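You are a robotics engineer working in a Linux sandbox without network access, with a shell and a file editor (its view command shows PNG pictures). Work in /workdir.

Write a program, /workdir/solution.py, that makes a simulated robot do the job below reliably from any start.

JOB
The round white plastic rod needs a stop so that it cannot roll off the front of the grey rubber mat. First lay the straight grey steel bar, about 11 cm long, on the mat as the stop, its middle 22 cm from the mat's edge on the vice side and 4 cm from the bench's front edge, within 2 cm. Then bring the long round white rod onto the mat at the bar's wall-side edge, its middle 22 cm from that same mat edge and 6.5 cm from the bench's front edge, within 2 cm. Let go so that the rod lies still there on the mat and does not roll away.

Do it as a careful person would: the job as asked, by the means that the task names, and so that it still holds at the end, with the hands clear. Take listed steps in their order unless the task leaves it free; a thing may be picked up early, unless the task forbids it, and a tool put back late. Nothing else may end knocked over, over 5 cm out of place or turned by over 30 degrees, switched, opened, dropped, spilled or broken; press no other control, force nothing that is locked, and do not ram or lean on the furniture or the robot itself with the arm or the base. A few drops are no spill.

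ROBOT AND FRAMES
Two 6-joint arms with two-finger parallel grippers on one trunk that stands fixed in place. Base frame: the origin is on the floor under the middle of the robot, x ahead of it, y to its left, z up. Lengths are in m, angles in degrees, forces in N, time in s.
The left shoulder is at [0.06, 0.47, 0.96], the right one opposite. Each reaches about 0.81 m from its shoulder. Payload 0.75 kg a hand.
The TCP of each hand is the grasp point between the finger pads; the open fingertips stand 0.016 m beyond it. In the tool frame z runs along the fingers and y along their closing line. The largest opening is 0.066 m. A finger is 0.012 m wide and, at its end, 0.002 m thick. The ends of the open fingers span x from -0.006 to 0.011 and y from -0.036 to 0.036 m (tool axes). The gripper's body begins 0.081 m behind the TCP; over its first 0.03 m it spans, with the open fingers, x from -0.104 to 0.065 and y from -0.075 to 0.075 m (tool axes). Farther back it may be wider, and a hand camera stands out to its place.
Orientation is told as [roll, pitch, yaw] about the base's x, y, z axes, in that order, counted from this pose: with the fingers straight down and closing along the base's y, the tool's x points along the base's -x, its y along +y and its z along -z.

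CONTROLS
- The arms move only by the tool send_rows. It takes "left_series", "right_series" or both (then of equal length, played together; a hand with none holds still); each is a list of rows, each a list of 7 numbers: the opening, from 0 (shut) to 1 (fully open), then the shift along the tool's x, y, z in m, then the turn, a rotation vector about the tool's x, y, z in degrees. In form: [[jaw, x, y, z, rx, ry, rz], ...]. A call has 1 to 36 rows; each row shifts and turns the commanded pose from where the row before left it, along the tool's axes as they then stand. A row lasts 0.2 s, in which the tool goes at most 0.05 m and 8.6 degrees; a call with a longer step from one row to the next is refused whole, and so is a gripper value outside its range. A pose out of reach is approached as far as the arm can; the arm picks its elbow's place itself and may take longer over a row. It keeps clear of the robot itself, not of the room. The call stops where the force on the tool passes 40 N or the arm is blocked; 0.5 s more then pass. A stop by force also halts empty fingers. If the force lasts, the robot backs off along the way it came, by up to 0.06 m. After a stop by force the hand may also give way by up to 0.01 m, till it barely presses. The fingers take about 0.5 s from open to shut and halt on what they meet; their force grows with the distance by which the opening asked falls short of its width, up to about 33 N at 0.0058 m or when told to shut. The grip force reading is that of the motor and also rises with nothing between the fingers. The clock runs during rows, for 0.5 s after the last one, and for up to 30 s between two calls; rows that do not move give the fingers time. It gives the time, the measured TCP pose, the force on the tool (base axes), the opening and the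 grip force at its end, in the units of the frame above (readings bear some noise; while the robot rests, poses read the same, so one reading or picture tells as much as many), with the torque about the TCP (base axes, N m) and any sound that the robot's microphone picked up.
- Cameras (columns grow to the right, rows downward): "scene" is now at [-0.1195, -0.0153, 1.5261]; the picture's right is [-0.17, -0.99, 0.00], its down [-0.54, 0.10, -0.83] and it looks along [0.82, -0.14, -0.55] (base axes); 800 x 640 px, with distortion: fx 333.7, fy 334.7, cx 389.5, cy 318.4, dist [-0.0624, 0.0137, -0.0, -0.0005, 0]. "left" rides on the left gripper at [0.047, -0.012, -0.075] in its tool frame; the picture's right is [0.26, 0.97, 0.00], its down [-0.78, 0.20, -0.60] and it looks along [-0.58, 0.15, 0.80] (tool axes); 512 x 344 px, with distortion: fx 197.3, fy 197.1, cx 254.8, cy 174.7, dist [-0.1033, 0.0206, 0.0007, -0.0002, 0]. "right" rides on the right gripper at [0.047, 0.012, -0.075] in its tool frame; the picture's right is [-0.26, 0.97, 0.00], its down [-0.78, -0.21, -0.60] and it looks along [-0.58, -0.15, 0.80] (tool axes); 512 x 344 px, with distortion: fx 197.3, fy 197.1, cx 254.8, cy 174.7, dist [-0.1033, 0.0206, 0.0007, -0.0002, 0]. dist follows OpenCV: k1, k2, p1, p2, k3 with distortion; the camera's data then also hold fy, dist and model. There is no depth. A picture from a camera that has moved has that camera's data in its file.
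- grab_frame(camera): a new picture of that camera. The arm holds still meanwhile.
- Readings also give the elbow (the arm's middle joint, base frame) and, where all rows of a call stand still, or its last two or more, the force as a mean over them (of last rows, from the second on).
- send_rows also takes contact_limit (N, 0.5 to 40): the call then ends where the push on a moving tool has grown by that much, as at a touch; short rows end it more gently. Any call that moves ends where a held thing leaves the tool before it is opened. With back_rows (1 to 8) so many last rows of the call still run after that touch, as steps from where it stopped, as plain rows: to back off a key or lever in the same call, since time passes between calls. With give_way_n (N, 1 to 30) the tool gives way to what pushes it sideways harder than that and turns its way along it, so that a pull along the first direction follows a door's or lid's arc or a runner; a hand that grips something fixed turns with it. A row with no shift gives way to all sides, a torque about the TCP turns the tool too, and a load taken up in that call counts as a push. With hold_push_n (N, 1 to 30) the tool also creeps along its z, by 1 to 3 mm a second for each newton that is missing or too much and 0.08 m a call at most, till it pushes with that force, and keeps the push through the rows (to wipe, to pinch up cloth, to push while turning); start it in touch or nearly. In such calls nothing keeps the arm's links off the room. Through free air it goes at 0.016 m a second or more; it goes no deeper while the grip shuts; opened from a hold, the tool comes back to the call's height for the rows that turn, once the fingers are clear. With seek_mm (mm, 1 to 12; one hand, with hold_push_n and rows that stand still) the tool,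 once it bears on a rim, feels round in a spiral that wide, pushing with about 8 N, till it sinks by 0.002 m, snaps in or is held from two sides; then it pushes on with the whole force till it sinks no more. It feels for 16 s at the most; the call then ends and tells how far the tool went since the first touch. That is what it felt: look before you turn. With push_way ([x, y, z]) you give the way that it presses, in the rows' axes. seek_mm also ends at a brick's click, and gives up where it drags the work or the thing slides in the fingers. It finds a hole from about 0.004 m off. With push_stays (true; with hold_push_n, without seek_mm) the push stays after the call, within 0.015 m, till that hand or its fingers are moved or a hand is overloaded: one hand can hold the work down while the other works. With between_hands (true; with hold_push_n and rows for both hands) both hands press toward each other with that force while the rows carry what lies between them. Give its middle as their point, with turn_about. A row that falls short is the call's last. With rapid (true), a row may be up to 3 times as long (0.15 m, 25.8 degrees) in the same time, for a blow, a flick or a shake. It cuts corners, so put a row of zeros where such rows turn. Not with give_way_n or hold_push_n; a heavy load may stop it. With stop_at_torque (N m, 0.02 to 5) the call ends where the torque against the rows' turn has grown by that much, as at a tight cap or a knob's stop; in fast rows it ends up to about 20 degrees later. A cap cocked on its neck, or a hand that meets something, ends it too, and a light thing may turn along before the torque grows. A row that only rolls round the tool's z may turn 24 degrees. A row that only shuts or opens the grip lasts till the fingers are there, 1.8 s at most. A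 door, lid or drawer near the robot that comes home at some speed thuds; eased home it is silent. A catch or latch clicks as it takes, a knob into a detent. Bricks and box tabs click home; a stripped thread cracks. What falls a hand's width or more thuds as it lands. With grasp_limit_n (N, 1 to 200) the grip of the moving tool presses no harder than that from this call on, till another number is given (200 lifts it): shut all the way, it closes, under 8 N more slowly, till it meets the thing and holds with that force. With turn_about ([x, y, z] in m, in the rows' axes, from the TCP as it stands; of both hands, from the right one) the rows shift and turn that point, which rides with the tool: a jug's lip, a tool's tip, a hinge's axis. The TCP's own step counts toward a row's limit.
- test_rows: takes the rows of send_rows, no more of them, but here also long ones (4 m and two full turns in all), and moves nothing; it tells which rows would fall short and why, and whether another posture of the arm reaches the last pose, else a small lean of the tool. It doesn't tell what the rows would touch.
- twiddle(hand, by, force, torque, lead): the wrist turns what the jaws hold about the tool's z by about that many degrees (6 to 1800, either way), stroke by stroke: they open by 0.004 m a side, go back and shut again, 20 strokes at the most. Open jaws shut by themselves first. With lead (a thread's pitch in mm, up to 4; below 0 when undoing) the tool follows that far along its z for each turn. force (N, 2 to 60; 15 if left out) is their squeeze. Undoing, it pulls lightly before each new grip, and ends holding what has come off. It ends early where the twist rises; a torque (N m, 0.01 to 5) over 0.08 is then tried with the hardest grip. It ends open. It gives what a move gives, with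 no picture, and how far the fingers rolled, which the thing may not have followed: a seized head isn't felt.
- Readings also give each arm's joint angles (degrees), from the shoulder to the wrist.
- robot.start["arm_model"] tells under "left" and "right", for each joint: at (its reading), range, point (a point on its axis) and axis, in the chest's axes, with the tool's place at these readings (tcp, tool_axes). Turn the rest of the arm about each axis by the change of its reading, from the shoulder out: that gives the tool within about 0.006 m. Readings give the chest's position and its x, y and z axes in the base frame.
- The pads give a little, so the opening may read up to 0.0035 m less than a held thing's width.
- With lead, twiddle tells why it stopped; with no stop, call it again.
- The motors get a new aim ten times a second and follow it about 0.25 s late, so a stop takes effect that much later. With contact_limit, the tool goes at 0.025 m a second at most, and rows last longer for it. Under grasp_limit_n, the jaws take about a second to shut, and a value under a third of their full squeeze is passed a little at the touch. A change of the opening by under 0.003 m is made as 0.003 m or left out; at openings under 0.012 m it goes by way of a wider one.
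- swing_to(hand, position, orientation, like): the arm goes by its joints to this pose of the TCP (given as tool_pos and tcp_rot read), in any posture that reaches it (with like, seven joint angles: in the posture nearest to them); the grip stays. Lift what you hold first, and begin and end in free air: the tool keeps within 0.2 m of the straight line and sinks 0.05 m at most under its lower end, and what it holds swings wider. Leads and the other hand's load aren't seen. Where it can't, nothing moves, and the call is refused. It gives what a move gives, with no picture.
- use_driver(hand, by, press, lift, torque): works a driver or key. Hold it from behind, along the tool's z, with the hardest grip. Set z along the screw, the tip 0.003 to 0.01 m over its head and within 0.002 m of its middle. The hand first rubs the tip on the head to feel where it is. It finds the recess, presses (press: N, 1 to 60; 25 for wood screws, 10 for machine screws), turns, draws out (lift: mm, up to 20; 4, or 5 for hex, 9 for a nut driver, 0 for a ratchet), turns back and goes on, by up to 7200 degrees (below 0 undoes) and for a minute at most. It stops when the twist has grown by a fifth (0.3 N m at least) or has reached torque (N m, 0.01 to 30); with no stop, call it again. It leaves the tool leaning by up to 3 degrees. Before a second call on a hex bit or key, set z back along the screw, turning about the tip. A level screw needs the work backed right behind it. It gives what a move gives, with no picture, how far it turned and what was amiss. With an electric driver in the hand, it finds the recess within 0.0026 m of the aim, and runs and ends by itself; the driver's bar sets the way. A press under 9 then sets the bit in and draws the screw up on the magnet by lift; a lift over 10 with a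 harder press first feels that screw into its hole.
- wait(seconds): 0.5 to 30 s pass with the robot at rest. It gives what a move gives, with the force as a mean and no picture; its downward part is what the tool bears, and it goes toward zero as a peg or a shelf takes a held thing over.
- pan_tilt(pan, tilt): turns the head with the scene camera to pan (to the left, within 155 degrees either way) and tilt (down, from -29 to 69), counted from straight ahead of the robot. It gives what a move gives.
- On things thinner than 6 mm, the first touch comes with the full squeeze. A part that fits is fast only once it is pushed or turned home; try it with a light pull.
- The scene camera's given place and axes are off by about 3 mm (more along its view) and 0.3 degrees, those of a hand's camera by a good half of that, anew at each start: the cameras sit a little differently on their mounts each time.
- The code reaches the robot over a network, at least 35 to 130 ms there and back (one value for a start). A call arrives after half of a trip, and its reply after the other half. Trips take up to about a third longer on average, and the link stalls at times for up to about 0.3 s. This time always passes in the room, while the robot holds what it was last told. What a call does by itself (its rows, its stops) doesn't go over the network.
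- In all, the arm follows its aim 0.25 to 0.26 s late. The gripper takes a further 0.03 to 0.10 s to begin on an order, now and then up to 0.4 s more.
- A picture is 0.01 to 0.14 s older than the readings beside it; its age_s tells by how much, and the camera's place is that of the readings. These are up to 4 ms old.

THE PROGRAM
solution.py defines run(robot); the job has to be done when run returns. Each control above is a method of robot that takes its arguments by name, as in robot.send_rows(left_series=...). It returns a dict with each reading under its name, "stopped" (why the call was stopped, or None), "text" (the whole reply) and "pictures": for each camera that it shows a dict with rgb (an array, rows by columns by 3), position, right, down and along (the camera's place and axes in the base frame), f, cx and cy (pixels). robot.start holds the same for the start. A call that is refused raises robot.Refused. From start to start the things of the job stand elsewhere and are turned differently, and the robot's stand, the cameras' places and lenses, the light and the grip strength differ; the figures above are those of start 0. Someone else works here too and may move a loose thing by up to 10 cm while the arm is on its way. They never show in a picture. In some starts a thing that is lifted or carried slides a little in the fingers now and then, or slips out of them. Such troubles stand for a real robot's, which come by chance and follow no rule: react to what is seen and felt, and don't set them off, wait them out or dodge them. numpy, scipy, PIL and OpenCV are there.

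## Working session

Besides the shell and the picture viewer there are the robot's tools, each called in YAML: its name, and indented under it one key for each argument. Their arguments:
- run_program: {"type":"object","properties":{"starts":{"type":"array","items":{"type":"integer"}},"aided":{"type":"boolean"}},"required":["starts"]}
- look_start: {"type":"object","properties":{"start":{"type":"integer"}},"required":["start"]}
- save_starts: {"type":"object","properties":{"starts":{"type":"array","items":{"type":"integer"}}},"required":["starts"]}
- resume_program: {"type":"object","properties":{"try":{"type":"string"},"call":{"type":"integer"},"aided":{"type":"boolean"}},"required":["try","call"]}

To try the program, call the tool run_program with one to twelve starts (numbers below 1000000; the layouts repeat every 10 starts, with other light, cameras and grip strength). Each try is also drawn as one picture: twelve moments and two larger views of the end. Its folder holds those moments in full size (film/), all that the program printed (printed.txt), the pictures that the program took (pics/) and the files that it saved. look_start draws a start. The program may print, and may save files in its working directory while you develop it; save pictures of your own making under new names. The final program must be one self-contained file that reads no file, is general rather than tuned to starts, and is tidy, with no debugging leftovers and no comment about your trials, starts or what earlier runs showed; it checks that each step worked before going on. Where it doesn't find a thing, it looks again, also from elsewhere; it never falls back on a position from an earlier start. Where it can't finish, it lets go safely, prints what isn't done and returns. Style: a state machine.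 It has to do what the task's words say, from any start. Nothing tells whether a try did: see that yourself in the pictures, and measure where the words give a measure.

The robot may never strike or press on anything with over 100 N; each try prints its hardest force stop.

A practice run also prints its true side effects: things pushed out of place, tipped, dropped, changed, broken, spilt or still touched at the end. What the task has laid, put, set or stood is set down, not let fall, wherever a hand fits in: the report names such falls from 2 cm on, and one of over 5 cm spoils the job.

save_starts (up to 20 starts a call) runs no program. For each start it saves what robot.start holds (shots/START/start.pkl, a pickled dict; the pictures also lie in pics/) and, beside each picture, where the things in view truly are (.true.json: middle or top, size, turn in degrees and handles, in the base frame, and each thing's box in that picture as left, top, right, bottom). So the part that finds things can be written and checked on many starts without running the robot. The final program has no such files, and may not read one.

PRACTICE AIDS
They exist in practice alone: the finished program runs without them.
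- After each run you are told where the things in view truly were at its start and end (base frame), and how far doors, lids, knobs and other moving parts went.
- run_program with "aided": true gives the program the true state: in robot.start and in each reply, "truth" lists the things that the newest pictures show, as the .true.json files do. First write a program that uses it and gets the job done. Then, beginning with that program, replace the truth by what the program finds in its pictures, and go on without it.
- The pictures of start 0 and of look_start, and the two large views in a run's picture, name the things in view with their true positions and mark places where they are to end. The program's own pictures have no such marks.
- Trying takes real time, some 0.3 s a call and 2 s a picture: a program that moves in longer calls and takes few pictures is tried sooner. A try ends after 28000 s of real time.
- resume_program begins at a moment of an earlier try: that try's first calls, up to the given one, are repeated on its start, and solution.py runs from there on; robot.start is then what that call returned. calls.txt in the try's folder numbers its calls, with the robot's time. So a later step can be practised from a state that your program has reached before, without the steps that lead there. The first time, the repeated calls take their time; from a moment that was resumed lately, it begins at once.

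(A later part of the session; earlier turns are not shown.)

```bash
cd /workdir && python dev/rep.py runs/012_start9 m 0 75 | cut -c1-190
```

```text
0 STOW
1     l free [-117.8 550.5 261.9] err [  2.2   0.5   1.7   0.1  -0.3   0.2] w65.9 Fz -10.1 
3     r free [-119.0 -388.6 262.7] err [  1.0   1.4   2.5   0.2  -0.6   0.3] w65.9 Fz -9.7 
4 SURVEY
8   survey [  3.0  -5.0] | bar [202.5 135.2] -88.4 s0.98 TRUE [199.0 129.0] z889.0 -91.0 | rod [ 49.4 122.2] -89.6 s1.70 TRUE [ 47.0 116.0] z884.0 -90.0
8 PLAN
8   >> steel bar left off 0.04 lean 20 tilt -26 -10 to [0.094 0.099]
8 APPROACH
9     l free [124.6 221.3 230.5] err [ -1.2   1.7   0.5   0.1   0.2   0.1] w65.9 Fz -9.2 
10     l free [192.3 187.6 111.3] err [ -0.4  -0.8   0.3   0.0   0.2  -0.0] w65.9 Fz -3.8 
11   fit bar 0.66 [ -7.5   5.6  -1.7   1.0   2.4  -3.7] at [200.1 122.5] -90.1  TRUE [199.0 129.0] z889.0 -91.0
13     l free [193.5 162.3  63.5] err [ -0.1   0.1   2.5  -0.2  -0.2  -0.1] w38.0 Fz 6.3 
14   fit bar 0.49 [ -0.5  -0.1   0.6   1.4   0.8  -2.1] at [200.2 122.0] -89.5  TRUE [199.0 129.0] z889.0 -91.0
15     l free [193.3 161.8  60.6] err [  0.0   0.1  -0.4  -0.0  -0.1  -0.2] w38.0 Fz 0.7 
16   fit bar 0.49 [ -0.2  -0.3  -0.5   0.8   1.7  -2.9] at [200.5 121.8] -90.0  TRUE [199.0 129.0] z889.0 -91.0
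16 GRASP
17     l free [193.2 159.6  41.7] err [ -0.7  -2.0   2.7   0.1  -0.2  -0.3] w38.0 Fz 6.7 
18     l free [194.3 160.5  37.8] err [  0.4  -1.1  -1.2   0.1  -0.2  -0.1] w38.0 Fz 1.1 
19     l STEP [194.4 161.2  34.0] err [  0.5  -0.4  -0.8   0.1  -0.3  -0.2] w38.0 Fz 5.4 
20     l STEP [194.7 161.5  32.6] err [  0.8  -0.1   0.8   0.0  -0.4  -0.2] w38.0 Fz 5.5 
21     l STEP [194.1 161.7  29.1] err [  0.2   0.1   0.3  -0.0  -0.2   0.1] w37.8 Fz 5.5 
22     l STEP [194.5 161.6  29.1] err [  0.6   0.0   3.3  -0.2  -0.2   0.1] w38.0 Fz 10.1 
23     l STEP [195.3 161.8  28.9] err [  1.4   0.2   6.1  -0.5  -0.4   0.1] w38.2 Fz 13.6 
26     l STEP [195.0 161.0  27.9] err [  1.1  -0.6   1.7  -0.4  -0.6  -0.1] w33.0 Fz 9.7 
27     l STEP [195.1 161.0  27.9] err [  1.2  -0.6   4.7  -0.4  -0.7  -0.0] w33.2 Fz 12.6 
29 CARRY
30     l free [194.7 159.7  42.5] err [ -1.3  -0.6   0.8   0.2  -0.1  -0.2] w25.2 Fz -12.3 
31     l free [142.4 159.4  46.6] err [  1.2  -0.9   4.9  -0.5  -0.8   0.4] w24.8 Fz -3.5 
32     l free [ 87.5 160.1  46.4] err [  1.2  -0.2   4.7  -0.5  -0.5   0.3] w24.8 Fz -4.5 
33     l free [ 91.6 124.6  48.1] err [  1.2   0.9   6.4   0.0  -0.5  -0.1] w24.8 Fz -5.2 
33 LINE_UP
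34 SET_DOWN
35     l free [ 91.4 124.2  48.0] err [  1.0  -0.1   2.3  -0.3  -0.1  -0.0] w24.8 Fz -0.7 
36     l STEP [ 90.9 124.5  46.3] err [  0.5   0.2   1.3  -0.2  -0.1  -0.0] w24.8 Fz -4.1 
37     l STEP [ 91.2 124.4  44.0] err [  0.8   0.1   2.0  -0.2  -0.3   0.0] w24.8 Fz 3.6 
38     l STEP [ 91.4 124.4  42.6] err [  1.0   0.1   3.6  -0.2  -0.3   0.1] w24.8 Fz 4.4 
39     l STEP [ 91.5 123.9  40.1] err [  1.1  -0.4   4.1  -0.4  -0.4   0.2] w24.8 Fz 4.8 
40     l STEP [ 91.7 123.7  38.1] err [  1.3  -0.6   5.1  -0.3  -0.3   0.2] w24.8 Fz 4.3 
41     l STEP [ 93.1 123.1  36.9] err [  2.7  -1.2   6.9  -0.5  -0.7   0.4] w25.0 Fz 11.4 
42 RELEASE
44     l free [ 92.4 122.5  65.6] err [ -1.1  -0.1  -6.9   0.1   0.4  -0.1] w36.7 Fz -7.8 
44 STOW
45     l free [ 31.0 176.8 227.3] err [ -0.2  -0.4  -2.7   0.3   0.1  -0.1] w36.7 Fz -8.1 
46     l free [-121.5 548.3 259.2] err [ -1.5  -1.7  -1.0  -0.2   0.1   0.1] w65.7 Fz 6.9 
47 SURVEY
49   survey [  3.1  -5.0] | bar [ 93.4  98.4] -92.9 s1.33 TRUE [ 94.0  93.0] z889.0 -93.0 | rod [ 49.4 122.2] -89.6 s1.73 TRUE [ 47.0 116.0] z884.0 -90.0
49 PLAN
49   >> steel bar right off 0.00 lean 34 tilt 10 0 to [ 0.043 -0.217]
49 APPROACH
50     r free [ 40.4  38.6 230.3] err [  1.4   1.8   0.3  -0.1  -0.0  -0.0] w65.9 Fz -9.0 
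51     r free [ 93.7  72.8 108.9] err [ -1.0  -1.9   0.3  -0.2   0.2  -0.0] w65.9 Fz -2.8 
52   fit bar 0.73 [  5.7   0.5   2.2  -2.8  -2.1   0.1] at [ 96.7  87.7] -90.7  TRUE [ 94.0  93.0] z889.0 -93.0
54     r free [ 96.8  80.0  62.9] err [  2.4  -1.5   4.3   0.3  -0.5  -0.3] w40.9 Fz 5.2 
55     r free [ 95.3  80.0  58.6] err [  0.9  -1.5   0.0   0.1   0.0   0.0] w40.9 Fz -0.4 
56   fit bar 0.65 [ -3.7  -1.4  -0.2  -3.7  -1.7   0.0] at [ 95.4  91.4] -90.9  TRUE [ 94.0  93.0] z889.0 -93.0
57     r free [ 92.9  85.0  57.0] err [ -0.1  -0.2  -1.6  -0.2   0.1   0.3] w40.9 Fz -2.4 
58   fit bar 0.63 [ -1.5   0.1  -0.0  -3.4  -2.7   0.3] at [ 95.5  92.9] -90.9  TRUE [ 94.0  93.0] z889.0 -93.0
58 GRASP
59     r free [ 93.5  87.4  39.2] err [  0.4   0.7   2.6   0.2  -0.4   0.1] w40.9 Fz 5.8 
60     r STEP [ 93.4  87.6  37.9] err [  0.3   0.9   1.7   0.1  -0.3   0.3] w40.9 Fz 5.2 
61     r STEP [ 92.9  87.2  34.9] err [ -0.2   0.5   1.7   0.2  -0.1  -0.0] w40.9 Fz 5.6 
62     r STEP [ 93.5  86.8  31.5] err [  0.4   0.1   1.3   0.0  -0.2  -0.0] w40.9 Fz 5.0 
63     r STEP [ 93.3  87.4  28.0] err [  0.2   0.7   0.8  -0.1  -0.2  -0.1] w40.9 Fz 5.0 
64     r STEP [ 93.7  87.7  25.4] err [  0.6   1.0   1.2   0.0  -0.3   0.0] w40.9 Fz 5.7 
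65     r STEP [ 93.6  87.7  23.3] err [  0.5   1.0   2.1   0.0  -0.3   0.0] w40.9 Fz 6.7 
66     r STEP [ 93.7  87.9  19.7] err [  0.6   1.2   1.5   0.0  -0.3   0.0] w40.9 Fz 4.9 
67     r STEP [ 94.2  87.8  19.1] err [  1.1   1.1   3.9   0.4  -0.2  -0.2] w41.6 Fz 11.9 
68     r STEP [ 94.5  88.1  19.1] err [  1.4   1.4   6.9   0.7  -0.3  -0.1] w41.6 Fz 11.5 
70 CARRY
71     r free [ 92.5  87.8  43.2] err [ -1.1  -1.3  -3.5  -0.5   0.1   0.2] w24.8 Fz -13.2 
72     r free [ 80.4  88.7  46.7] err [  1.4  -0.3  -0.0  -0.2  -0.1   0.3] w24.8 Fz -7.0 
73     r free [ 80.0  32.9  45.7] err [  0.1  -0.5  -1.0  -0.1  -0.2  -0.1] w24.8 Fz -9.3 
74     r free [ 82.5 -22.5  46.8] err [  1.8  -0.3   0.1  -0.1  -0.1   0.0] w24.8 Fz -8.1 
75     r free [ 82.4 -77.7  45.9] err [  0.8   0.1  -0.8  -0.3  -0.3   0.1] w24.8 Fz -7.2 
calls 169 time 269.3
```

View /workdir/pics/m.png

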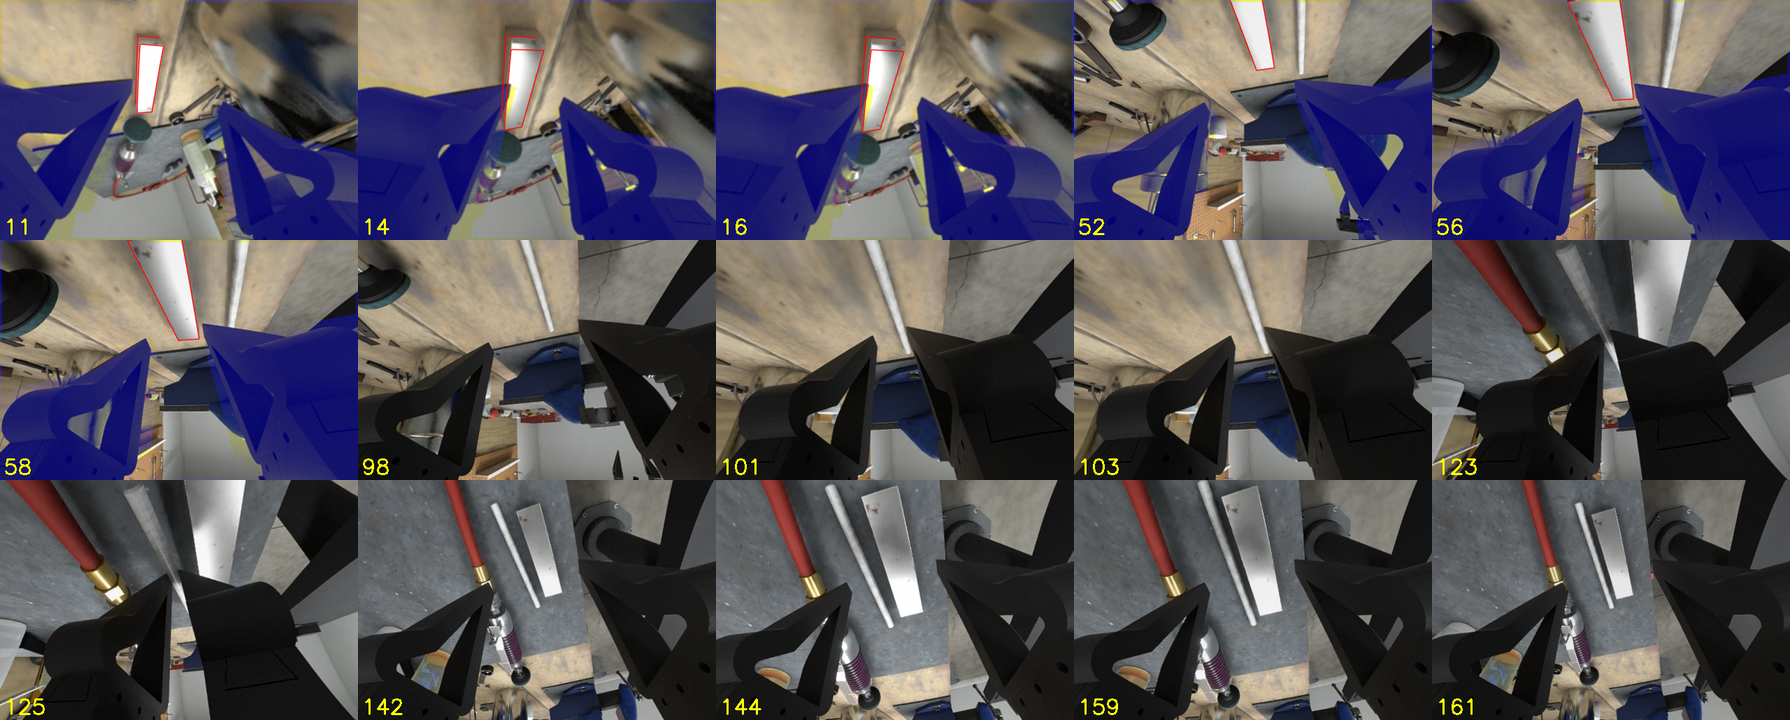

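```bash
cd /workdir && ls runs/012_start9
```

```text
calls.txt
ev.pkl
film
film.png
log.pkl
pics
printed.txt
solution.py
```

run_program:
  starts: [20,21,22,23,24,25,26,27,28,29]

```text
start 20: the simulator could not run this start; take another

start 21: the program ran to its end; ended at 225 s after 150 calls; force stops 0; side effects: none; picture: runs/013_start21/film.png
truly, at the start (base frame, m): tarnished steel bar middle [0.423, 0.394, 0.889], turned -90.0 degrees; rubber bench mat top [0.375, 0.04, 0.888], turned -90.0 degrees; long white rod middle [0.323, 0.42, 0.884], turned -90.0 degrees; air hose middle [0.586, -0.411, 0.905]; red shop rag middle [0.617, -0.525, 0.891], its own corners [[0.518, -0.524, 0.882], [0.564, -0.55, 0.881], [0.716, -0.607, 0.883], [0.674, -0.412, 0.881]], 52% lying open; fine buffing disc middle [0.485, 0.357, 0.909], turned -12.0 degrees; grinder spindle middle [0.481, 0.336, 0.909], turned to 0.0 degrees (shut 0.0, open 360.0); aluminium workpiece middle [0.28, 0.635, 1.023], turned -90.0 degrees; rag can lid middle [0.599, 0.54, 1.064], turned -90.0 degrees; throttle lever middle [0.451, 0.201, 0.942], turned to -0.0 degrees (shut 0.0, open 10.0); air die grinder middle [0.452, 0.207, 0.912], turned -12.0 degrees; throttle safety catch middle [0.443, 0.163, 0.948], turned to -0.0 degrees (shut 0.0, open 65.0); vice jaw middle [0.268, 0.638, 0.955], slid to -0.0004 (shut -0.036, open 0.07); stainless rag can middle [0.599, 0.54, 0.971], turned -90.0 degrees; steel bushing middle [0.575, 0.338, 0.888], turned -90.0 degrees; oil bottle nozzle cap middle [0.643, 0.238, 1.03], turned -90.0 degrees
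truly, at the end (base frame, m): tarnished steel bar middle [0.344, 0.094, 0.897], turned -90.0 degrees; rubber bench mat top [0.375, 0.04, 0.888], turned -90.0 degrees; long white rod middle [0.363, 0.096, 0.892], turned -90.0 degrees; aluminium workpiece middle [0.28, 0.635, 1.023], turned -90.0 degrees; vice jaw middle [0.268, 0.638, 0.955], slid to -0.0004 (shut -0.036, open 0.07); vice handle middle [0.174, 0.638, 0.933], turned to -39.4 degrees (shut 0.0, open 360.0); fine buffing disc middle [0.485, 0.357, 0.909], turned -12.0 degrees; grinder spindle middle [0.481, 0.336, 0.909], turned to 0.0 degrees (shut 0.0, open 360.0); rag can lid middle [0.599, 0.54, 1.064], turned -90.0 degrees; vice tommy bar middle [0.171, 0.68, 0.882], slid to -0.0 (shut 0.0, open 0.132); stainless rag can middle [0.599, 0.54, 0.971], turned -90.0 degrees; throttle lever middle [0.451, 0.201, 0.942], turned to -0.0 degrees (shut 0.0, open 10.0); air die grinder middle [0.452, 0.207, 0.912], turned -12.0 degrees; air hose middle [0.586, -0.411, 0.905]; throttle safety catch middle [0.443, 0.163, 0.948], turned to -0.0 degrees (shut 0.0, open 65.0); steel bushing middle [0.575, 0.338, 0.888], turned -90.0 degrees
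truly, parts that move: grinder spindle turns from 0 (shut) to 360 (open) degrees: 0 at the start, 0 to 0 on the way, 0 at the end; throttle lever turns from 0 (shut) to 10 (open) degrees: -0 at the start, -0 to -0 on the way, -0 at the end; throttle safety catch turns from 0 (shut) to 65 (open) degrees: -0 at the start, -0 to -0 on the way, -0 at the end; vice jaw slides from -36 (shut) to 70 (open) mm: -0.4 at the start, -0.4 to -0.4 on the way, -0.4 at the end; vice handle turns from 0 (shut) to 360 (open) degrees: -39.4 at the start, -39.4 to -39.4 on the way, -39.4 at the end; vice tommy bar slides from 0 (shut) to 132 (open) mm: -0 at the start, -0 to -0 on the way, -0 at the end; coupler locking sleeve slides from 0 (shut) to 5 (open) mm: -0 at the start, -0 to -0 on the way, -0 at the end; lamp power switch turns from -14 (shut) to 14 (open) degrees: 14 at the start, 14 to 14 on the way, 14 at the end
Done: the bar lies on the mat as the stop, and the rod lies still at its wall side.

start 22: the program ran to its end; ended at 182 s after 126 calls; force stops 0; side effects: none; picture: runs/013_start22/film.png
truly, at the start (base frame, m): tarnished steel bar middle [0.46, 0.351, 0.889], turned -90.0 degrees; rubber bench mat top [0.425, -0.01, 0.888], turned -90.0 degrees; long white rod middle [0.386, 0.403, 0.884], turned -90.0 degrees; aluminium workpiece middle [0.33, 0.585, 1.023], turned -90.0 degrees; air hose coupler middle [0.48, 0.053, 0.908], turned -12.0 degrees; vice jaw middle [0.319, 0.588, 0.955], slid to -0.0004 (shut -0.036, open 0.07); coupler locking sleeve middle [0.484, 0.074, 0.908], slid to -0.0 (shut 0.0, open 0.005); vice handle middle [0.224, 0.588, 0.933], turned to -39.4 degrees (shut 0.0, open 360.0); throttle lever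 middle [0.501, 0.151, 0.942], turned to -0.0 degrees (shut 0.0, open 10.0); fine buffing disc middle [0.535, 0.307, 0.909], turned -12.0 degrees; grinder spindle middle [0.531, 0.286, 0.909], turned to 0.0 degrees (shut 0.0, open 360.0); air die grinder middle [0.502, 0.156, 0.912], turned -12.0 degrees; lamp power switch middle [0.329, 0.15, 0.767], turned to 14.0 degrees (shut -14.0, open 14.0); vice tommy bar middle [0.222, 0.63, 0.882], slid to -0.0 (shut 0.0, open 0.132); rag can lid middle [0.65, 0.489, 1.064], turned -90.0 degrees; rubber bench mat middle [0.58, -0.095, 0.884], turned -91.0 degrees
truly, at the end (base frame, m): tarnished steel bar middle [0.393, 0.045, 0.897], turned -89.0 degrees; rubber bench mat top [0.425, -0.01, 0.888], turned -90.0 degrees; long white rod middle [0.41, 0.044, 0.892], turned -89.0 degrees; aluminium workpiece middle [0.33, 0.585, 1.023], turned -90.0 degrees; vice jaw middle [0.319, 0.588, 0.955], slid to -0.0004 (shut -0.036, open 0.07); vice handle middle [0.224, 0.588, 0.933], turned to -39.4 degrees (shut 0.0, open 360.0); vice tommy bar middle [0.222, 0.63, 0.882], slid to -0.0 (shut 0.0, open 0.132); rag can lid middle [0.65, 0.489, 1.064], turned -90.0 degrees; fine buffing disc middle [0.535, 0.307, 0.909], turned -12.0 degrees; grinder spindle middle [0.531, 0.286, 0.909], turned to 0.0 degrees (shut 0.0, open 360.0); stainless rag can middle [0.65, 0.489, 0.971], turned -90.0 degrees; air hose middle [0.636, -0.461, 0.905]; throttle lever middle [0.501, 0.151, 0.942], turned to -0.0 degrees (shut 0.0, open 10.0); air die grinder middle [0.502, 0.156, 0.912], turned -12.0 degrees; chalk jar lid middle [0.643, 0.621, 0.933], turned -90.0 degrees
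truly, parts that move: vice jaw slides from -36 (shut) to 70 (open) mm: -0.4 at the start, -0.4 to -0.4 on the way, -0.4 at the end; coupler locking sleeve slides from 0 (shut) to 5 (open) mm: -0 at the start, -0 to -0 on the way, -0 at the end; vice handle turns from 0 (shut) to 360 (open) degrees: -39.4 at the start, -39.4 to -39.4 on the way, -39.4 at the end; throttle lever turns from 0 (shut) to 10 (open) degrees: -0 at the start, -0 to -0 on the way, -0 at the end; grinder spindle turns from 0 (shut) to 360 (open) degrees: 0 at the start, 0 to 0 on the way, 0 at the end; lamp power switch turns from -14 (shut) to 14 (open) degrees: 14 at the start, 14 to 14 on the way, 14 at the end; vice tommy bar slides from 0 (shut) to 132 (open) mm: -0 at the start, -0 to -0 on the way, -0 at the end; throttle safety catch turns from 0 (shut) to 65 (open) degrees: -0 at the start, -0 to -0 on the way, -0 at the end
Done: the bar lies on the mat as the stop, and the rod lies still at its wall side.

start 23: the program ran to its end; ended at 211 s after 140 calls; force stops 0; side effects: none; picture: runs/013_start23/film.png
truly, at the start (base frame, m): tarnished steel bar middle [0.402, 0.396, 0.889], turned -90.0 degrees; rubber bench mat top [0.375, 0.04, 0.888], turned -90.0 degrees; long white rod middle [0.319, 0.405, 0.884], turned -90.0 degrees; air hose middle [0.586, -0.411, 0.905]; grinder spindle middle [0.481, 0.336, 0.909], turned to 0.0 degrees (shut 0.0, open 360.0); throttle lever middle [0.451, 0.201, 0.942], turned to -0.0 degrees (shut 0.0, open 10.0); fine buffing disc middle [0.485, 0.357, 0.909], turned -12.0 degrees; red shop rag middle [0.617, -0.525, 0.891], its own corners [[0.518, -0.524, 0.882], [0.564, -0.55, 0.881], [0.716, -0.607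, 0.883], [0.674, -0.412, 0.881]], 52% lying open; air die grinder middle [0.452, 0.207, 0.912], turned -12.0 degrees; aluminium workpiece middle [0.28, 0.635, 1.023], turned -90.0 degrees; vice jaw middle [0.268, 0.638, 0.955], slid to -0.0004 (shut -0.036, open 0.07); coupler locking sleeve middle [0.434, 0.124, 0.908], slid to -0.0 (shut 0.0, open 0.005); air hose coupler middle [0.43, 0.103, 0.908], turned -12.0 degrees; steel bushing middle [0.575, 0.338, 0.888], turned -90.0 degrees; vice handle middle [0.174, 0.638, 0.933], turned to -39.4 degrees (shut 0.0, open 360.0); lamp power switch middle [0.279, 0.2, 0.767], turned to 14.0 degrees (shut -14.0, open 14.0)
truly, at the end (base frame, m): tarnished steel bar middle [0.344, 0.097, 0.897], turned -89.0 degrees; rubber bench mat top [0.375, 0.04, 0.888], turned -90.0 degrees; long white rod middle [0.367, 0.093, 0.892], turned -89.0 degrees; aluminium workpiece middle [0.28, 0.635, 1.023], turned -90.0 degrees; vice jaw middle [0.268, 0.638, 0.955], slid to -0.0004 (shut -0.036, open 0.07); vice handle middle [0.174, 0.638, 0.933], turned to -39.4 degrees (shut 0.0, open 360.0); fine buffing disc middle [0.485, 0.357, 0.909], turned -12.0 degrees; grinder spindle middle [0.481, 0.336, 0.909], turned to 0.0 degrees (shut 0.0, open 360.0); rag can lid middle [0.599, 0.54, 1.064], turned -90.0 degrees; vice tommy bar middle [0.171, 0.68, 0.882], slid to -0.0 (shut 0.0, open 0.132); throttle lever middle [0.451, 0.201, 0.942], turned to -0.0 degrees (shut 0.0, open 10.0); stainless rag can middle [0.599, 0.54, 0.971], turned -90.0 degrees; air die grinder middle [0.452, 0.207, 0.912], turned -12.0 degrees; air hose middle [0.586, -0.411, 0.905]; throttle safety catch middle [0.443, 0.163, 0.948], turned to -0.0 degrees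 (shut 0.0, open 65.0); steel bushing middle [0.575, 0.338, 0.888], turned -90.0 degrees
truly, parts that move: grinder spindle turns from 0 (shut) to 360 (open) degrees: 0 at the start, 0 to 0 on the way, 0 at the end; throttle lever turns from 0 (shut) to 10 (open) degrees: -0 at the start, -0 to -0 on the way, -0 at the end; vice jaw slides from -36 (shut) to 70 (open) mm: -0.4 at the start, -0.4 to -0.4 on the way, -0.4 at the end; coupler locking sleeve slides from 0 (shut) to 5 (open) mm: -0 at the start, -0 to -0 on the way, -0 at the end; vice handle turns from 0 (shut) to 360 (open) degrees: -39.4 at the start, -39.4 to -39.4 on the way, -39.4 at the end; lamp power switch turns from -14 (shut) to 14 (open) degrees: 14 at the start, 14 to 14 on the way, 14 at the end; vice tommy bar slides from 0 (shut) to 132 (open) mm: -0 at the start, -0 to -0 on the way, -0 at the end; throttle safety catch turns from 0 (shut) to 65 (open) degrees: -0 at the start, -0 to -0 on the way, -0 at the end
APPROACH: the hand's camera does not find the steel bar where it was
Done: the bar lies on the mat as the stop, and the rod lies still at its wall side.

start 24: the program ran to its end; ended at 298 s after 210 calls; force stops 0; side effects: none; picture: runs/013_start24/film.png
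truly, at the start (base frame, m): tarnished steel bar middle [0.526, 0.238, 0.889], turned -90.0 degrees; rubber bench mat top [0.475, -0.16, 0.888], turned -90.0 degrees; long white rod middle [0.433, 0.232, 0.884], turned -90.0 degrees; aluminium workpiece middle [0.38, 0.435, 1.023], turned -90.0 degrees; vice jaw middle [0.368, 0.438, 0.955], slid to -0.0004 (shut -0.036, open 0.07); vice handle middle [0.274, 0.438, 0.933], turned to -39.4 degrees (shut 0.0, open 360.0); fine buffing disc middle [0.585, 0.157, 0.909], turned -12.0 degrees; grinder spindle middle [0.581, 0.136, 0.909], turned to 0.0 degrees (shut 0.0, open 360.0); vice tommy bar middle [0.271, 0.48, 0.882], slid to -0.0 (shut 0.0, open 0.132); throttle safety catch middle [0.543, -0.037, 0.948], turned to -0.0 degrees (shut 0.0, open 65.0); rag can lid middle [0.7, 0.34, 1.064], turned -90.0 degrees; air hose coupler middle [0.53, -0.097, 0.908], turned -12.0 degrees; coupler locking sleeve middle [0.534, -0.076, 0.908], slid to -0.0 (shut 0.0, open 0.005); throttle lever middle [0.551, 0.001, 0.942], turned to -0.0 degrees (shut 0.0, open 10.0); stainless rag can middle [0.7, 0.34, 0.971], turned -90.0 degrees; lamp power switch middle [0.379, 0.0, 0.767], turned to 14.0 degrees (shut -14.0, open 14.0)
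truly, at the end (base frame, m): tarnished steel bar middle [0.444, -0.102, 0.897], turned -91.0 degrees; rubber bench mat top [0.475, -0.16, 0.888], turned -90.0 degrees; long white rod middle [0.466, -0.106, 0.892], turned -90.0 degrees; aluminium workpiece middle [0.38, 0.435, 1.023], turned -90.0 degrees; vice jaw middle [0.368, 0.438, 0.955], slid to -0.0004 (shut -0.036, open 0.07); vice handle middle [0.274, 0.438, 0.933], turned to -39.4 degrees (shut 0.0, open 360.0); vice tommy bar middle [0.271, 0.48, 0.882], slid to -0.0 (shut 0.0, open 0.132); rag can lid middle [0.7, 0.34, 1.064], turned -90.0 degrees
truly, parts that move: vice jaw slides from -36 (shut) to 70 (open) mm: -0.4 at the start, -0.4 to -0.4 on the way, -0.4 at the end; vice handle turns from 0 (shut) to 360 (open) degrees: -39.4 at the start, -39.4 to -39.4 on the way, -39.4 at the end; grinder spindle turns from 0 (shut) to 360 (open) degrees: 0 at the start, 0 to 0 on the way, 0 at the end; vice tommy bar slides from 0 (shut) to 132 (open) mm: -0 at the start, -0 to -0 on the way, -0 at the end; throttle safety catch turns from 0 (shut) to 65 (open) degrees: -0 at the start, -0 to -0 on the way, -0 at the end; coupler locking sleeve slides from 0 (shut) to 5 (open) mm: -0 at the start, -0 to -0 on the way, -0 at the end; throttle lever turns from 0 (shut) to 10 (open) degrees: -0 at the start, -0 to -0 on the way, -0 at the end; lamp power switch turns from -14 (shut) to 14 (open) degrees: 14 at the start, 14 to 14 on the way, 14 at the end
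Done: the bar lies on the mat as the stop, and the rod lies still at its wall side.

start 25: the program ran to its end; ended at 183 s after 124 calls; force stops 0; side effects: none; picture: runs/013_start25/film.png
truly, at the start (base frame, m): tarnished steel bar middle [0.48, 0.384, 0.889], turned -90.0 degrees; rubber bench mat top [0.425, -0.01, 0.888], turned -90.0 degrees; long white rod middle [0.369, 0.405, 0.884], turned -90.0 degrees; aluminium workpiece middle [0.33, 0.585, 1.023], turned -90.0 degrees; vice jaw middle [0.318, 0.588, 0.955], slid to -0.0004 (shut -0.036, open 0.07); vice handle middle [0.224, 0.588, 0.933], turned to -39.4 degrees (shut 0.0, open 360.0); air hose middle [0.636, -0.461, 0.905]; fine buffing disc middle [0.535, 0.307, 0.909], turned -12.0 degrees; grinder spindle middle [0.531, 0.286, 0.909], turned to 0.0 degrees (shut 0.0, open 360.0); rag can lid middle [0.65, 0.49, 1.064], turned -90.0 degrees; red shop rag middle [0.667, -0.575, 0.891], its own corners [[0.568, -0.574, 0.882], [0.614, -0.6, 0.881], [0.766, -0.657, 0.883], [0.724, -0.462, 0.881]], 52% lying open; vice tommy bar middle [0.221, 0.63, 0.882], slid to -0.0 (shut 0.0, open 0.132); stainless rag can middle [0.65, 0.49, 0.971], turned -90.0 degrees; throttle lever middle [0.501, 0.151, 0.942], turned to -0.0 degrees (shut 0.0, open 10.0); air die grinder middle [0.502, 0.157, 0.912], turned -12.0 degrees; steel bushing middle [0.625, 0.288, 0.888], turned -90.0 degrees
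truly, at the end (base frame, m): tarnished steel bar middle [0.391, 0.05, 0.897], turned -88.0 degrees; rubber bench mat top [0.425, -0.01, 0.888], turned -90.0 degrees; long white rod middle [0.412, 0.048, 0.892], turned -88.0 degrees; aluminium workpiece middle [0.33, 0.585, 1.023], turned -90.0 degrees; vice jaw middle [0.318, 0.588, 0.955], slid to -0.0004 (shut -0.036, open 0.07); vice handle middle [0.224, 0.588, 0.933], turned to -39.4 degrees (shut 0.0, open 360.0); vice tommy bar middle [0.221, 0.63, 0.882], slid to -0.0 (shut 0.0, open 0.132); rag can lid middle [0.65, 0.49, 1.064], turned -90.0 degrees; fine buffing disc middle [0.535, 0.307, 0.909], turned -12.0 degrees; grinder spindle middle [0.531, 0.286, 0.909], turned to 0.0 degrees (shut 0.0, open 360.0); stainless rag can middle [0.65, 0.49, 0.971], turned -90.0 degrees; air hose middle [0.636, -0.461, 0.905]; throttle lever middle [0.501, 0.151, 0.942], turned to -0.0 degrees (shut 0.0, open 10.0); chalk jar lid middle [0.643, 0.621, 0.933], turned -90.0 degrees; air die grinder middle [0.502, 0.157, 0.912], turned -12.0 degrees
truly, parts that move: vice jaw slides from -36 (shut) to 70 (open) mm: -0.4 at the start, -0.4 to -0.4 on the way, -0.4 at the end; vice handle turns from 0 (shut) to 360 (open) degrees: -39.4 at the start, -39.4 to -39.4 on the way, -39.4 at the end; grinder spindle turns from 0 (shut) to 360 (open) degrees: 0 at the start, 0 to 0 on the way, 0 at the end; vice tommy bar slides from 0 (shut) to 132 (open) mm: -0 at the start, -0 to -0 on the way, -0 at the end; throttle lever turns from 0 (shut) to 10 (open) degrees: -0 at the start, -0 to -0 on the way, -0 at the end; throttle safety catch turns from 0 (shut) to 65 (open) degrees: -0 at the start, -0 to -0 on the way, -0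 at the end; coupler locking sleeve slides from 0 (shut) to 5 (open) mm: -0 at the start, -0 to -0 on the way, -0 at the end; lamp power switch turns from -14 (shut) to 14 (open) degrees: 14 at the start, 14 to 14 on the way, 14 at the end
Done: the bar lies on the mat as the stop, and the rod lies still at its wall side.

start 26: the program ran to its end; ended at 321 s after 218 calls; force stops 0; side effects: none; picture: runs/013_start26/film.png
truly, at the start (base frame, m): tarnished steel bar middle [0.51, 0.093, 0.889], turned -90.0 degrees; rubber bench mat top [0.475, -0.26, 0.888], turned -90.0 degrees; long white rod middle [0.445, 0.113, 0.884], turned -90.0 degrees; aluminium workpiece middle [0.38, 0.335, 1.023], turned -90.0 degrees; vice jaw middle [0.368, 0.338, 0.955], slid to -0.0004 (shut -0.036, open 0.07); vice handle middle [0.274, 0.338, 0.933], turned to -39.4 degrees (shut 0.0, open 360.0); vice tommy bar middle [0.271, 0.38, 0.882], slid to -0.0 (shut 0.0, open 0.132); throttle safety catch middle [0.543, -0.137, 0.948], turned to -0.0 degrees (shut 0.0, open 65.0); throttle lever middle [0.551, -0.099, 0.942], turned to -0.0 degrees (shut 0.0, open 10.0); air hose coupler middle [0.53, -0.197, 0.908], turned -12.0 degrees; coupler locking sleeve middle [0.534, -0.176, 0.908], slid to -0.0 (shut 0.0, open 0.005); rag can lid middle [0.7, 0.24, 1.064], turned -90.0 degrees; fine buffing disc middle [0.585, 0.057, 0.909], turned -12.0 degrees; stainless rag can middle [0.7, 0.24, 0.971], turned -90.0 degrees; grinder spindle middle [0.581, 0.036, 0.909], turned to 0.0 degrees (shut 0.0, open 360.0); air die grinder middle [0.552, -0.093, 0.912], turned -12.0 degrees
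truly, at the end (base frame, m): tarnished steel bar middle [0.444, -0.205, 0.897], turned -91.0 degrees; rubber bench mat top [0.475, -0.26, 0.888], turned -90.0 degrees; long white rod middle [0.466, -0.203, 0.892], turned -92.0 degrees; aluminium workpiece middle [0.38, 0.335, 1.023], turned -90.0 degrees; vice jaw middle [0.368, 0.338, 0.955], slid to -0.0004 (shut -0.036, open 0.07); vice handle middle [0.274, 0.338, 0.933], turned to -39.4 degrees (shut 0.0, open 360.0); vice tommy bar middle [0.271, 0.38, 0.882], slid to -0.0 (shut 0.0, open 0.132); air hose coupler middle [0.53, -0.197, 0.908], turned -12.0 degrees
truly, parts that move: vice jaw slides from -36 (shut) to 70 (open) mm: -0.4 at the start, -0.4 to -0.4 on the way, -0.4 at the end; vice handle turns from 0 (shut) to 360 (open) degrees: -39.4 at the start, -39.4 to -39.4 on the way, -39.4 at the end; vice tommy bar slides from 0 (shut) to 132 (open) mm: -0 at the start, -0 to -0 on the way, -0 at the end; throttle safety catch turns from 0 (shut) to 65 (open) degrees: -0 at the start, -0 to -0 on the way, -0 at the end; throttle lever turns from 0 (shut) to 10 (open) degrees: -0 at the start, -0 to -0 on the way, -0 at the end; coupler locking sleeve slides from 0 (shut) to 5 (open) mm: -0 at the start, -0 to -0 on the way, -0 at the end; grinder spindle turns from 0 (shut) to 360 (open) degrees: 0 at the start, 0 to 0 on the way, 0 at the end; lamp power switch turns from -14 (shut) to 14 (open) degrees: 14 at the start, 14 to 14 on the way, 14 at the end
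APPROACH: the steel bar is no longer where it was
Done: the bar lies on the mat as the stop, and the rod lies still at its wall side.

start 27: the program ran to its end; ended at 194 s after 140 calls; force stops 0; side effects: none; picture: runs/013_start27/film.png
truly, at the start (base frame, m): tarnished steel bar middle [0.351, 0.471, 0.889], turned -90.0 degrees; rubber bench mat top [0.325, 0.04, 0.888], turned -90.0 degrees; long white rod middle [0.281, 0.452, 0.884], turned -90.0 degrees; air hose coupler middle [0.38, 0.103, 0.908], turned -12.0 degrees; coupler locking sleeve middle [0.384, 0.124, 0.908], slid to -0.0 (shut 0.0, open 0.005); throttle safety catch middle [0.393, 0.163, 0.948], turned to -0.0 degrees (shut 0.0, open 65.0); throttle lever middle [0.401, 0.201, 0.942], turned to -0.0 degrees (shut 0.0, open 10.0); rubber bench mat middle [0.48, -0.045, 0.884], turned -91.0 degrees; air die grinder middle [0.402, 0.206, 0.912], turned -12.0 degrees; grinder spindle middle [0.431, 0.336, 0.909], turned to 0.0 degrees (shut 0.0, open 360.0); fine buffing disc middle [0.435, 0.357, 0.909], turned -12.0 degrees; lamp power switch middle [0.229, 0.2, 0.767], turned to 14.0 degrees (shut -14.0, open 14.0); aluminium workpiece middle [0.23, 0.635, 1.023], turned -90.0 degrees; broad file middle [0.585, -0.157, 0.896], turned -88.0 degrees; oil bottle nozzle cap middle [0.593, 0.238, 1.03], turned -90.0 degrees; wash bottle cap middle [0.626, 0.125, 1.067], turned -90.0 degrees
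truly, at the end (base frame, m): tarnished steel bar middle [0.292, 0.096, 0.897], turned -89.0 degrees; rubber bench mat top [0.325, 0.04, 0.888], turned -90.0 degrees; long white rod middle [0.314, 0.096, 0.892], turned -89.0 degrees; aluminium workpiece middle [0.23, 0.635, 1.023], turned -90.0 degrees; vice jaw middle [0.219, 0.638, 0.955], slid to -0.0004 (shut -0.036, open 0.07); rag can lid middle [0.55, 0.539, 1.064], turned -90.0 degrees; fine buffing disc middle [0.435, 0.357, 0.909], turned -12.0 degrees; grinder spindle middle [0.431, 0.336, 0.909], turned to 0.0 degrees (shut 0.0, open 360.0); vice handle middle [0.124, 0.638, 0.933], turned to -39.4 degrees (shut 0.0, open 360.0); stainless rag can middle [0.55, 0.539, 0.971], turned -90.0 degrees; air hose middle [0.536, -0.411, 0.905]; throttle lever middle [0.401, 0.201, 0.942], turned to -0.0 degrees (shut 0.0, open 10.0); air die grinder middle [0.402, 0.206, 0.912], turned -12.0 degrees; vice tommy bar middle [0.122, 0.68, 0.882], slid to -0.0 (shut 0.0, open 0.132); steel bushing middle [0.525, 0.338, 0.888], turned -90.0 degrees; throttle safety catch middle [0.393, 0.163, 0.948], turned to -0.0 degrees (shut 0.0, open 65.0)
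truly, parts that move: coupler locking sleeve slides from 0 (shut) to 5 (open) mm: -0 at the start, -0 to -0 on the way, -0 at the end; throttle safety catch turns from 0 (shut) to 65 (open) degrees: -0 at the start, -0 to -0 on the way, -0 at the end; throttle lever turns from 0 (shut) to 10 (open) degrees: -0 at the start, -0 to -0 on the way, -0 at the end; grinder spindle turns from 0 (shut) to 360 (open) degrees: 0 at the start, 0 to 0 on the way, 0 at the end; lamp power switch turns from -14 (shut) to 14 (open) degrees: 14 at the start, 14 to 14 on the way, 14 at the end; vice jaw slides from -36 (shut) to 70 (open) mm: -0.4 at the start, -0.4 to -0.4 on the way, -0.4 at the end; vice handle turns from 0 (shut) to 360 (open) degrees: -39.4 at the start, -39.4 to -39.4 on the way, -39.4 at the end; vice tommy bar slides from 0 (shut) to 132 (open) mm: -0 at the start, -0 to -0 on the way, -0 at the end
APPROACH: the hand's camera does not find the steel bar where it was
Done: the bar lies on the mat as the stop, and the rod lies still at its wall side.

start 28: the program ran to its end; ended at 302 s after 208 calls; force stops 1, the hardest at 40 N; side effects: none; picture: runs/013_start28/film.png
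truly, at the start (base frame, m): tarnished steel bar middle [0.45, 0.152, 0.889], turned -90.0 degrees; rubber bench mat top [0.475, -0.26, 0.888], turned -90.0 degrees; long white rod middle [0.42, 0.109, 0.884], turned -90.0 degrees; aluminium workpiece middle [0.38, 0.335, 1.023], turned -90.0 degrees; vice jaw middle [0.368, 0.338, 0.955], slid to -0.0004 (shut -0.036, open 0.07); vice handle middle [0.274, 0.338, 0.933], turned to -39.4 degrees (shut 0.0, open 360.0); fine buffing disc middle [0.585, 0.057, 0.909], turned -12.0 degrees; grinder spindle middle [0.581, 0.036, 0.909], turned to 0.0 degrees (shut 0.0, open 360.0); throttle lever middle [0.551, -0.099, 0.942], turned to -0.0 degrees (shut 0.0, open 10.0); air die grinder middle [0.552, -0.093, 0.912], turned -12.0 degrees; throttle safety catch middle [0.543, -0.137, 0.948], turned to -0.0 degrees (shut 0.0, open 65.0); vice tommy bar middle [0.271, 0.38, 0.882], slid to -0.0 (shut 0.0, open 0.132); coupler locking sleeve middle [0.534, -0.176, 0.908], slid to -0.0 (shut 0.0, open 0.005); air hose coupler middle [0.53, -0.197, 0.908], turned -12.0 degrees; lamp power switch middle [0.379, -0.1, 0.767], turned to 14.0 degrees (shut -14.0, open 14.0); steel bushing middle [0.675, 0.038, 0.888], turned -90.0 degrees
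truly, at the end (base frame, m): tarnished steel bar middle [0.443, -0.204, 0.897], turned -90.0 degrees; rubber bench mat top [0.475, -0.26, 0.888], turned -90.0 degrees; long white rod middle [0.464, -0.2, 0.892], turned -91.0 degrees; aluminium workpiece middle [0.38, 0.335, 1.023], turned -90.0 degrees; vice jaw middle [0.368, 0.338, 0.955], slid to -0.0004 (shut -0.036, open 0.07); vice handle middle [0.274, 0.338, 0.933], turned to -39.4 degrees (shut 0.0, open 360.0); vice tommy bar middle [0.271, 0.38, 0.882], slid to -0.0 (shut 0.0, open 0.132); air hose coupler middle [0.53, -0.197, 0.908], turned -12.0 degrees
truly, parts that move: vice jaw slides from -36 (shut) to 70 (open) mm: -0.4 at the start, -0.4 to -0.4 on the way, -0.4 at the end; vice handle turns from 0 (shut) to 360 (open) degrees: -39.4 at the start, -39.4 to -39.4 on the way, -39.4 at the end; grinder spindle turns from 0 (shut) to 360 (open) degrees: 0 at the start, 0 to 0 on the way, 0 at the end; throttle lever turns from 0 (shut) to 10 (open) degrees: -0 at the start, -0 to -0 on the way, -0 at the end; throttle safety catch turns from 0 (shut) to 65 (open) degrees: -0 at the start, -0 to -0 on the way, -0 at the end; vice tommy bar slides from 0 (shut) to 132 (open) mm: -0 at the start, -0 to -0 on the way, -0 at the end; coupler locking sleeve slides from 0 (shut) to 5 (open) mm: -0 at the start, -0 to -0 on the way, -0 at the end; lamp power switch turns from -14 (shut) to 14 (open) degrees: 14 at the start, 14 to 14 on the way, 14 at the end
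APPROACH: the hand's camera does not find the steel bar where it was
CARRY: the left arm was stopped: stopped in row 4 (left hand): the force on the tool passed its limit at 40 N (the readings are from after the stop); the commanded pose is now the measured one
Done: the bar lies on the mat as the stop, and the rod lies still at its wall side.

start 29: the program ran to its end; ended at 222 s after 144 calls; force stops 0; side effects: none; picture: runs/013_start29/film.png
truly, at the start (base frame, m): tarnished steel bar middle [0.528, 0.048, 0.889], turned -90.0 degrees; rubber bench mat top [0.475, -0.36, 0.888], turned -90.0 degrees; long white rod middle [0.447, 0.036, 0.884], turned -90.0 degrees; aluminium workpiece middle [0.38, 0.238, 1.025], turned -90.0 degrees; vice jaw middle [0.368, 0.237, 0.955], slid to -0.0004 (shut -0.036, open 0.07); vice handle middle [0.274, 0.238, 0.933], turned to -38.9 degrees (shut 0.0, open 360.0); vice tommy bar middle [0.271, 0.279, 0.881], slid to -0.0 (shut 0.0, open 0.132); throttle safety catch middle [0.543, -0.237, 0.948], turned to -0.0 degrees (shut 0.0, open 65.0); throttle lever middle [0.551, -0.199, 0.942], turned to -0.0 degrees (shut 0.0, open 10.0); coupler locking sleeve middle [0.534, -0.276, 0.908], slid to -0.0 (shut 0.0, open 0.005); air hose coupler middle [0.53, -0.297, 0.908], turned -12.0 degrees; air die grinder middle [0.552, -0.194, 0.912], turned -12.0 degrees; rag can lid middle [0.7, 0.139, 1.064], turned -90.0 degrees; fine buffing disc middle [0.585, -0.043, 0.909], turned -12.0 degrees; stainless rag can middle [0.7, 0.139, 0.971], turned -90.0 degrees; chalk jar lid middle [0.693, 0.271, 0.933], turned -90.0 degrees
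truly, at the end (base frame, m): tarnished steel bar middle [0.443, -0.305, 0.897], turned -91.0 degrees; rubber bench mat top [0.475, -0.36, 0.888], turned -90.0 degrees; long white rod middle [0.466, -0.303, 0.892], turned -91.0 degrees; aluminium workpiece middle [0.38, 0.238, 1.025], turned -90.0 degrees; vice jaw middle [0.368, 0.237, 0.955], slid to -0.0004 (shut -0.036, open 0.07); vice handle middle [0.274, 0.238, 0.933], turned to -38.6 degrees (shut 0.0, open 360.0); vice tommy bar middle [0.271, 0.279, 0.881], slid to -0.0 (shut 0.0, open 0.132); air hose coupler middle [0.53, -0.297, 0.908], turned -12.0 degrees; coupler locking sleeve middle [0.534, -0.276, 0.908], slid to -0.0 (shut 0.0, open 0.005); throttle safety catch middle [0.543, -0.237, 0.948], turned to -0.0 degrees (shut 0.0, open 65.0); throttle lever middle [0.551, -0.199, 0.942], turned to -0.0 degrees (shut 0.0, open 10.0); rubber bench mat middle [0.63, -0.445, 0.884], turned -91.0 degrees
truly, parts that move: vice jaw slides from -36 (shut) to 70 (open) mm: -0.4 at the start, -0.4 to -0.4 on the way, -0.4 at the end; vice handle turns from 0 (shut) to 360 (open) degrees: -38.9 at the start, -38.9 to -38.6 on the way, -38.6 at the end; vice tommy bar slides from 0 (shut) to 132 (open) mm: -0 at the start, -0 to -0 on the way, -0 at the end; throttle safety catch turns from 0 (shut) to 65 (open) degrees: -0 at the start, -0 to -0 on the way, -0 at the end; throttle lever turns from 0 (shut) to 10 (open) degrees: -0 at the start, -0 to -0 on the way, -0 at the end; coupler locking sleeve slides from 0 (shut) to 5 (open) mm: -0 at the start, -0 to -0 on the way, -0 at the end; lamp power switch turns from -14 (shut) to 14 (open) degrees: 14 at the start, 14 to 14 on the way, 14 at the end;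 grinder spindle turns from 0 (shut) to 360 (open) degrees: 0 at the start, 0 to 0 on the way, 0 at the end
APPROACH: the hand's camera does not find the steel bar where it was
Done: the bar lies on the mat as the stop, and the rod lies still at its wall side.
```

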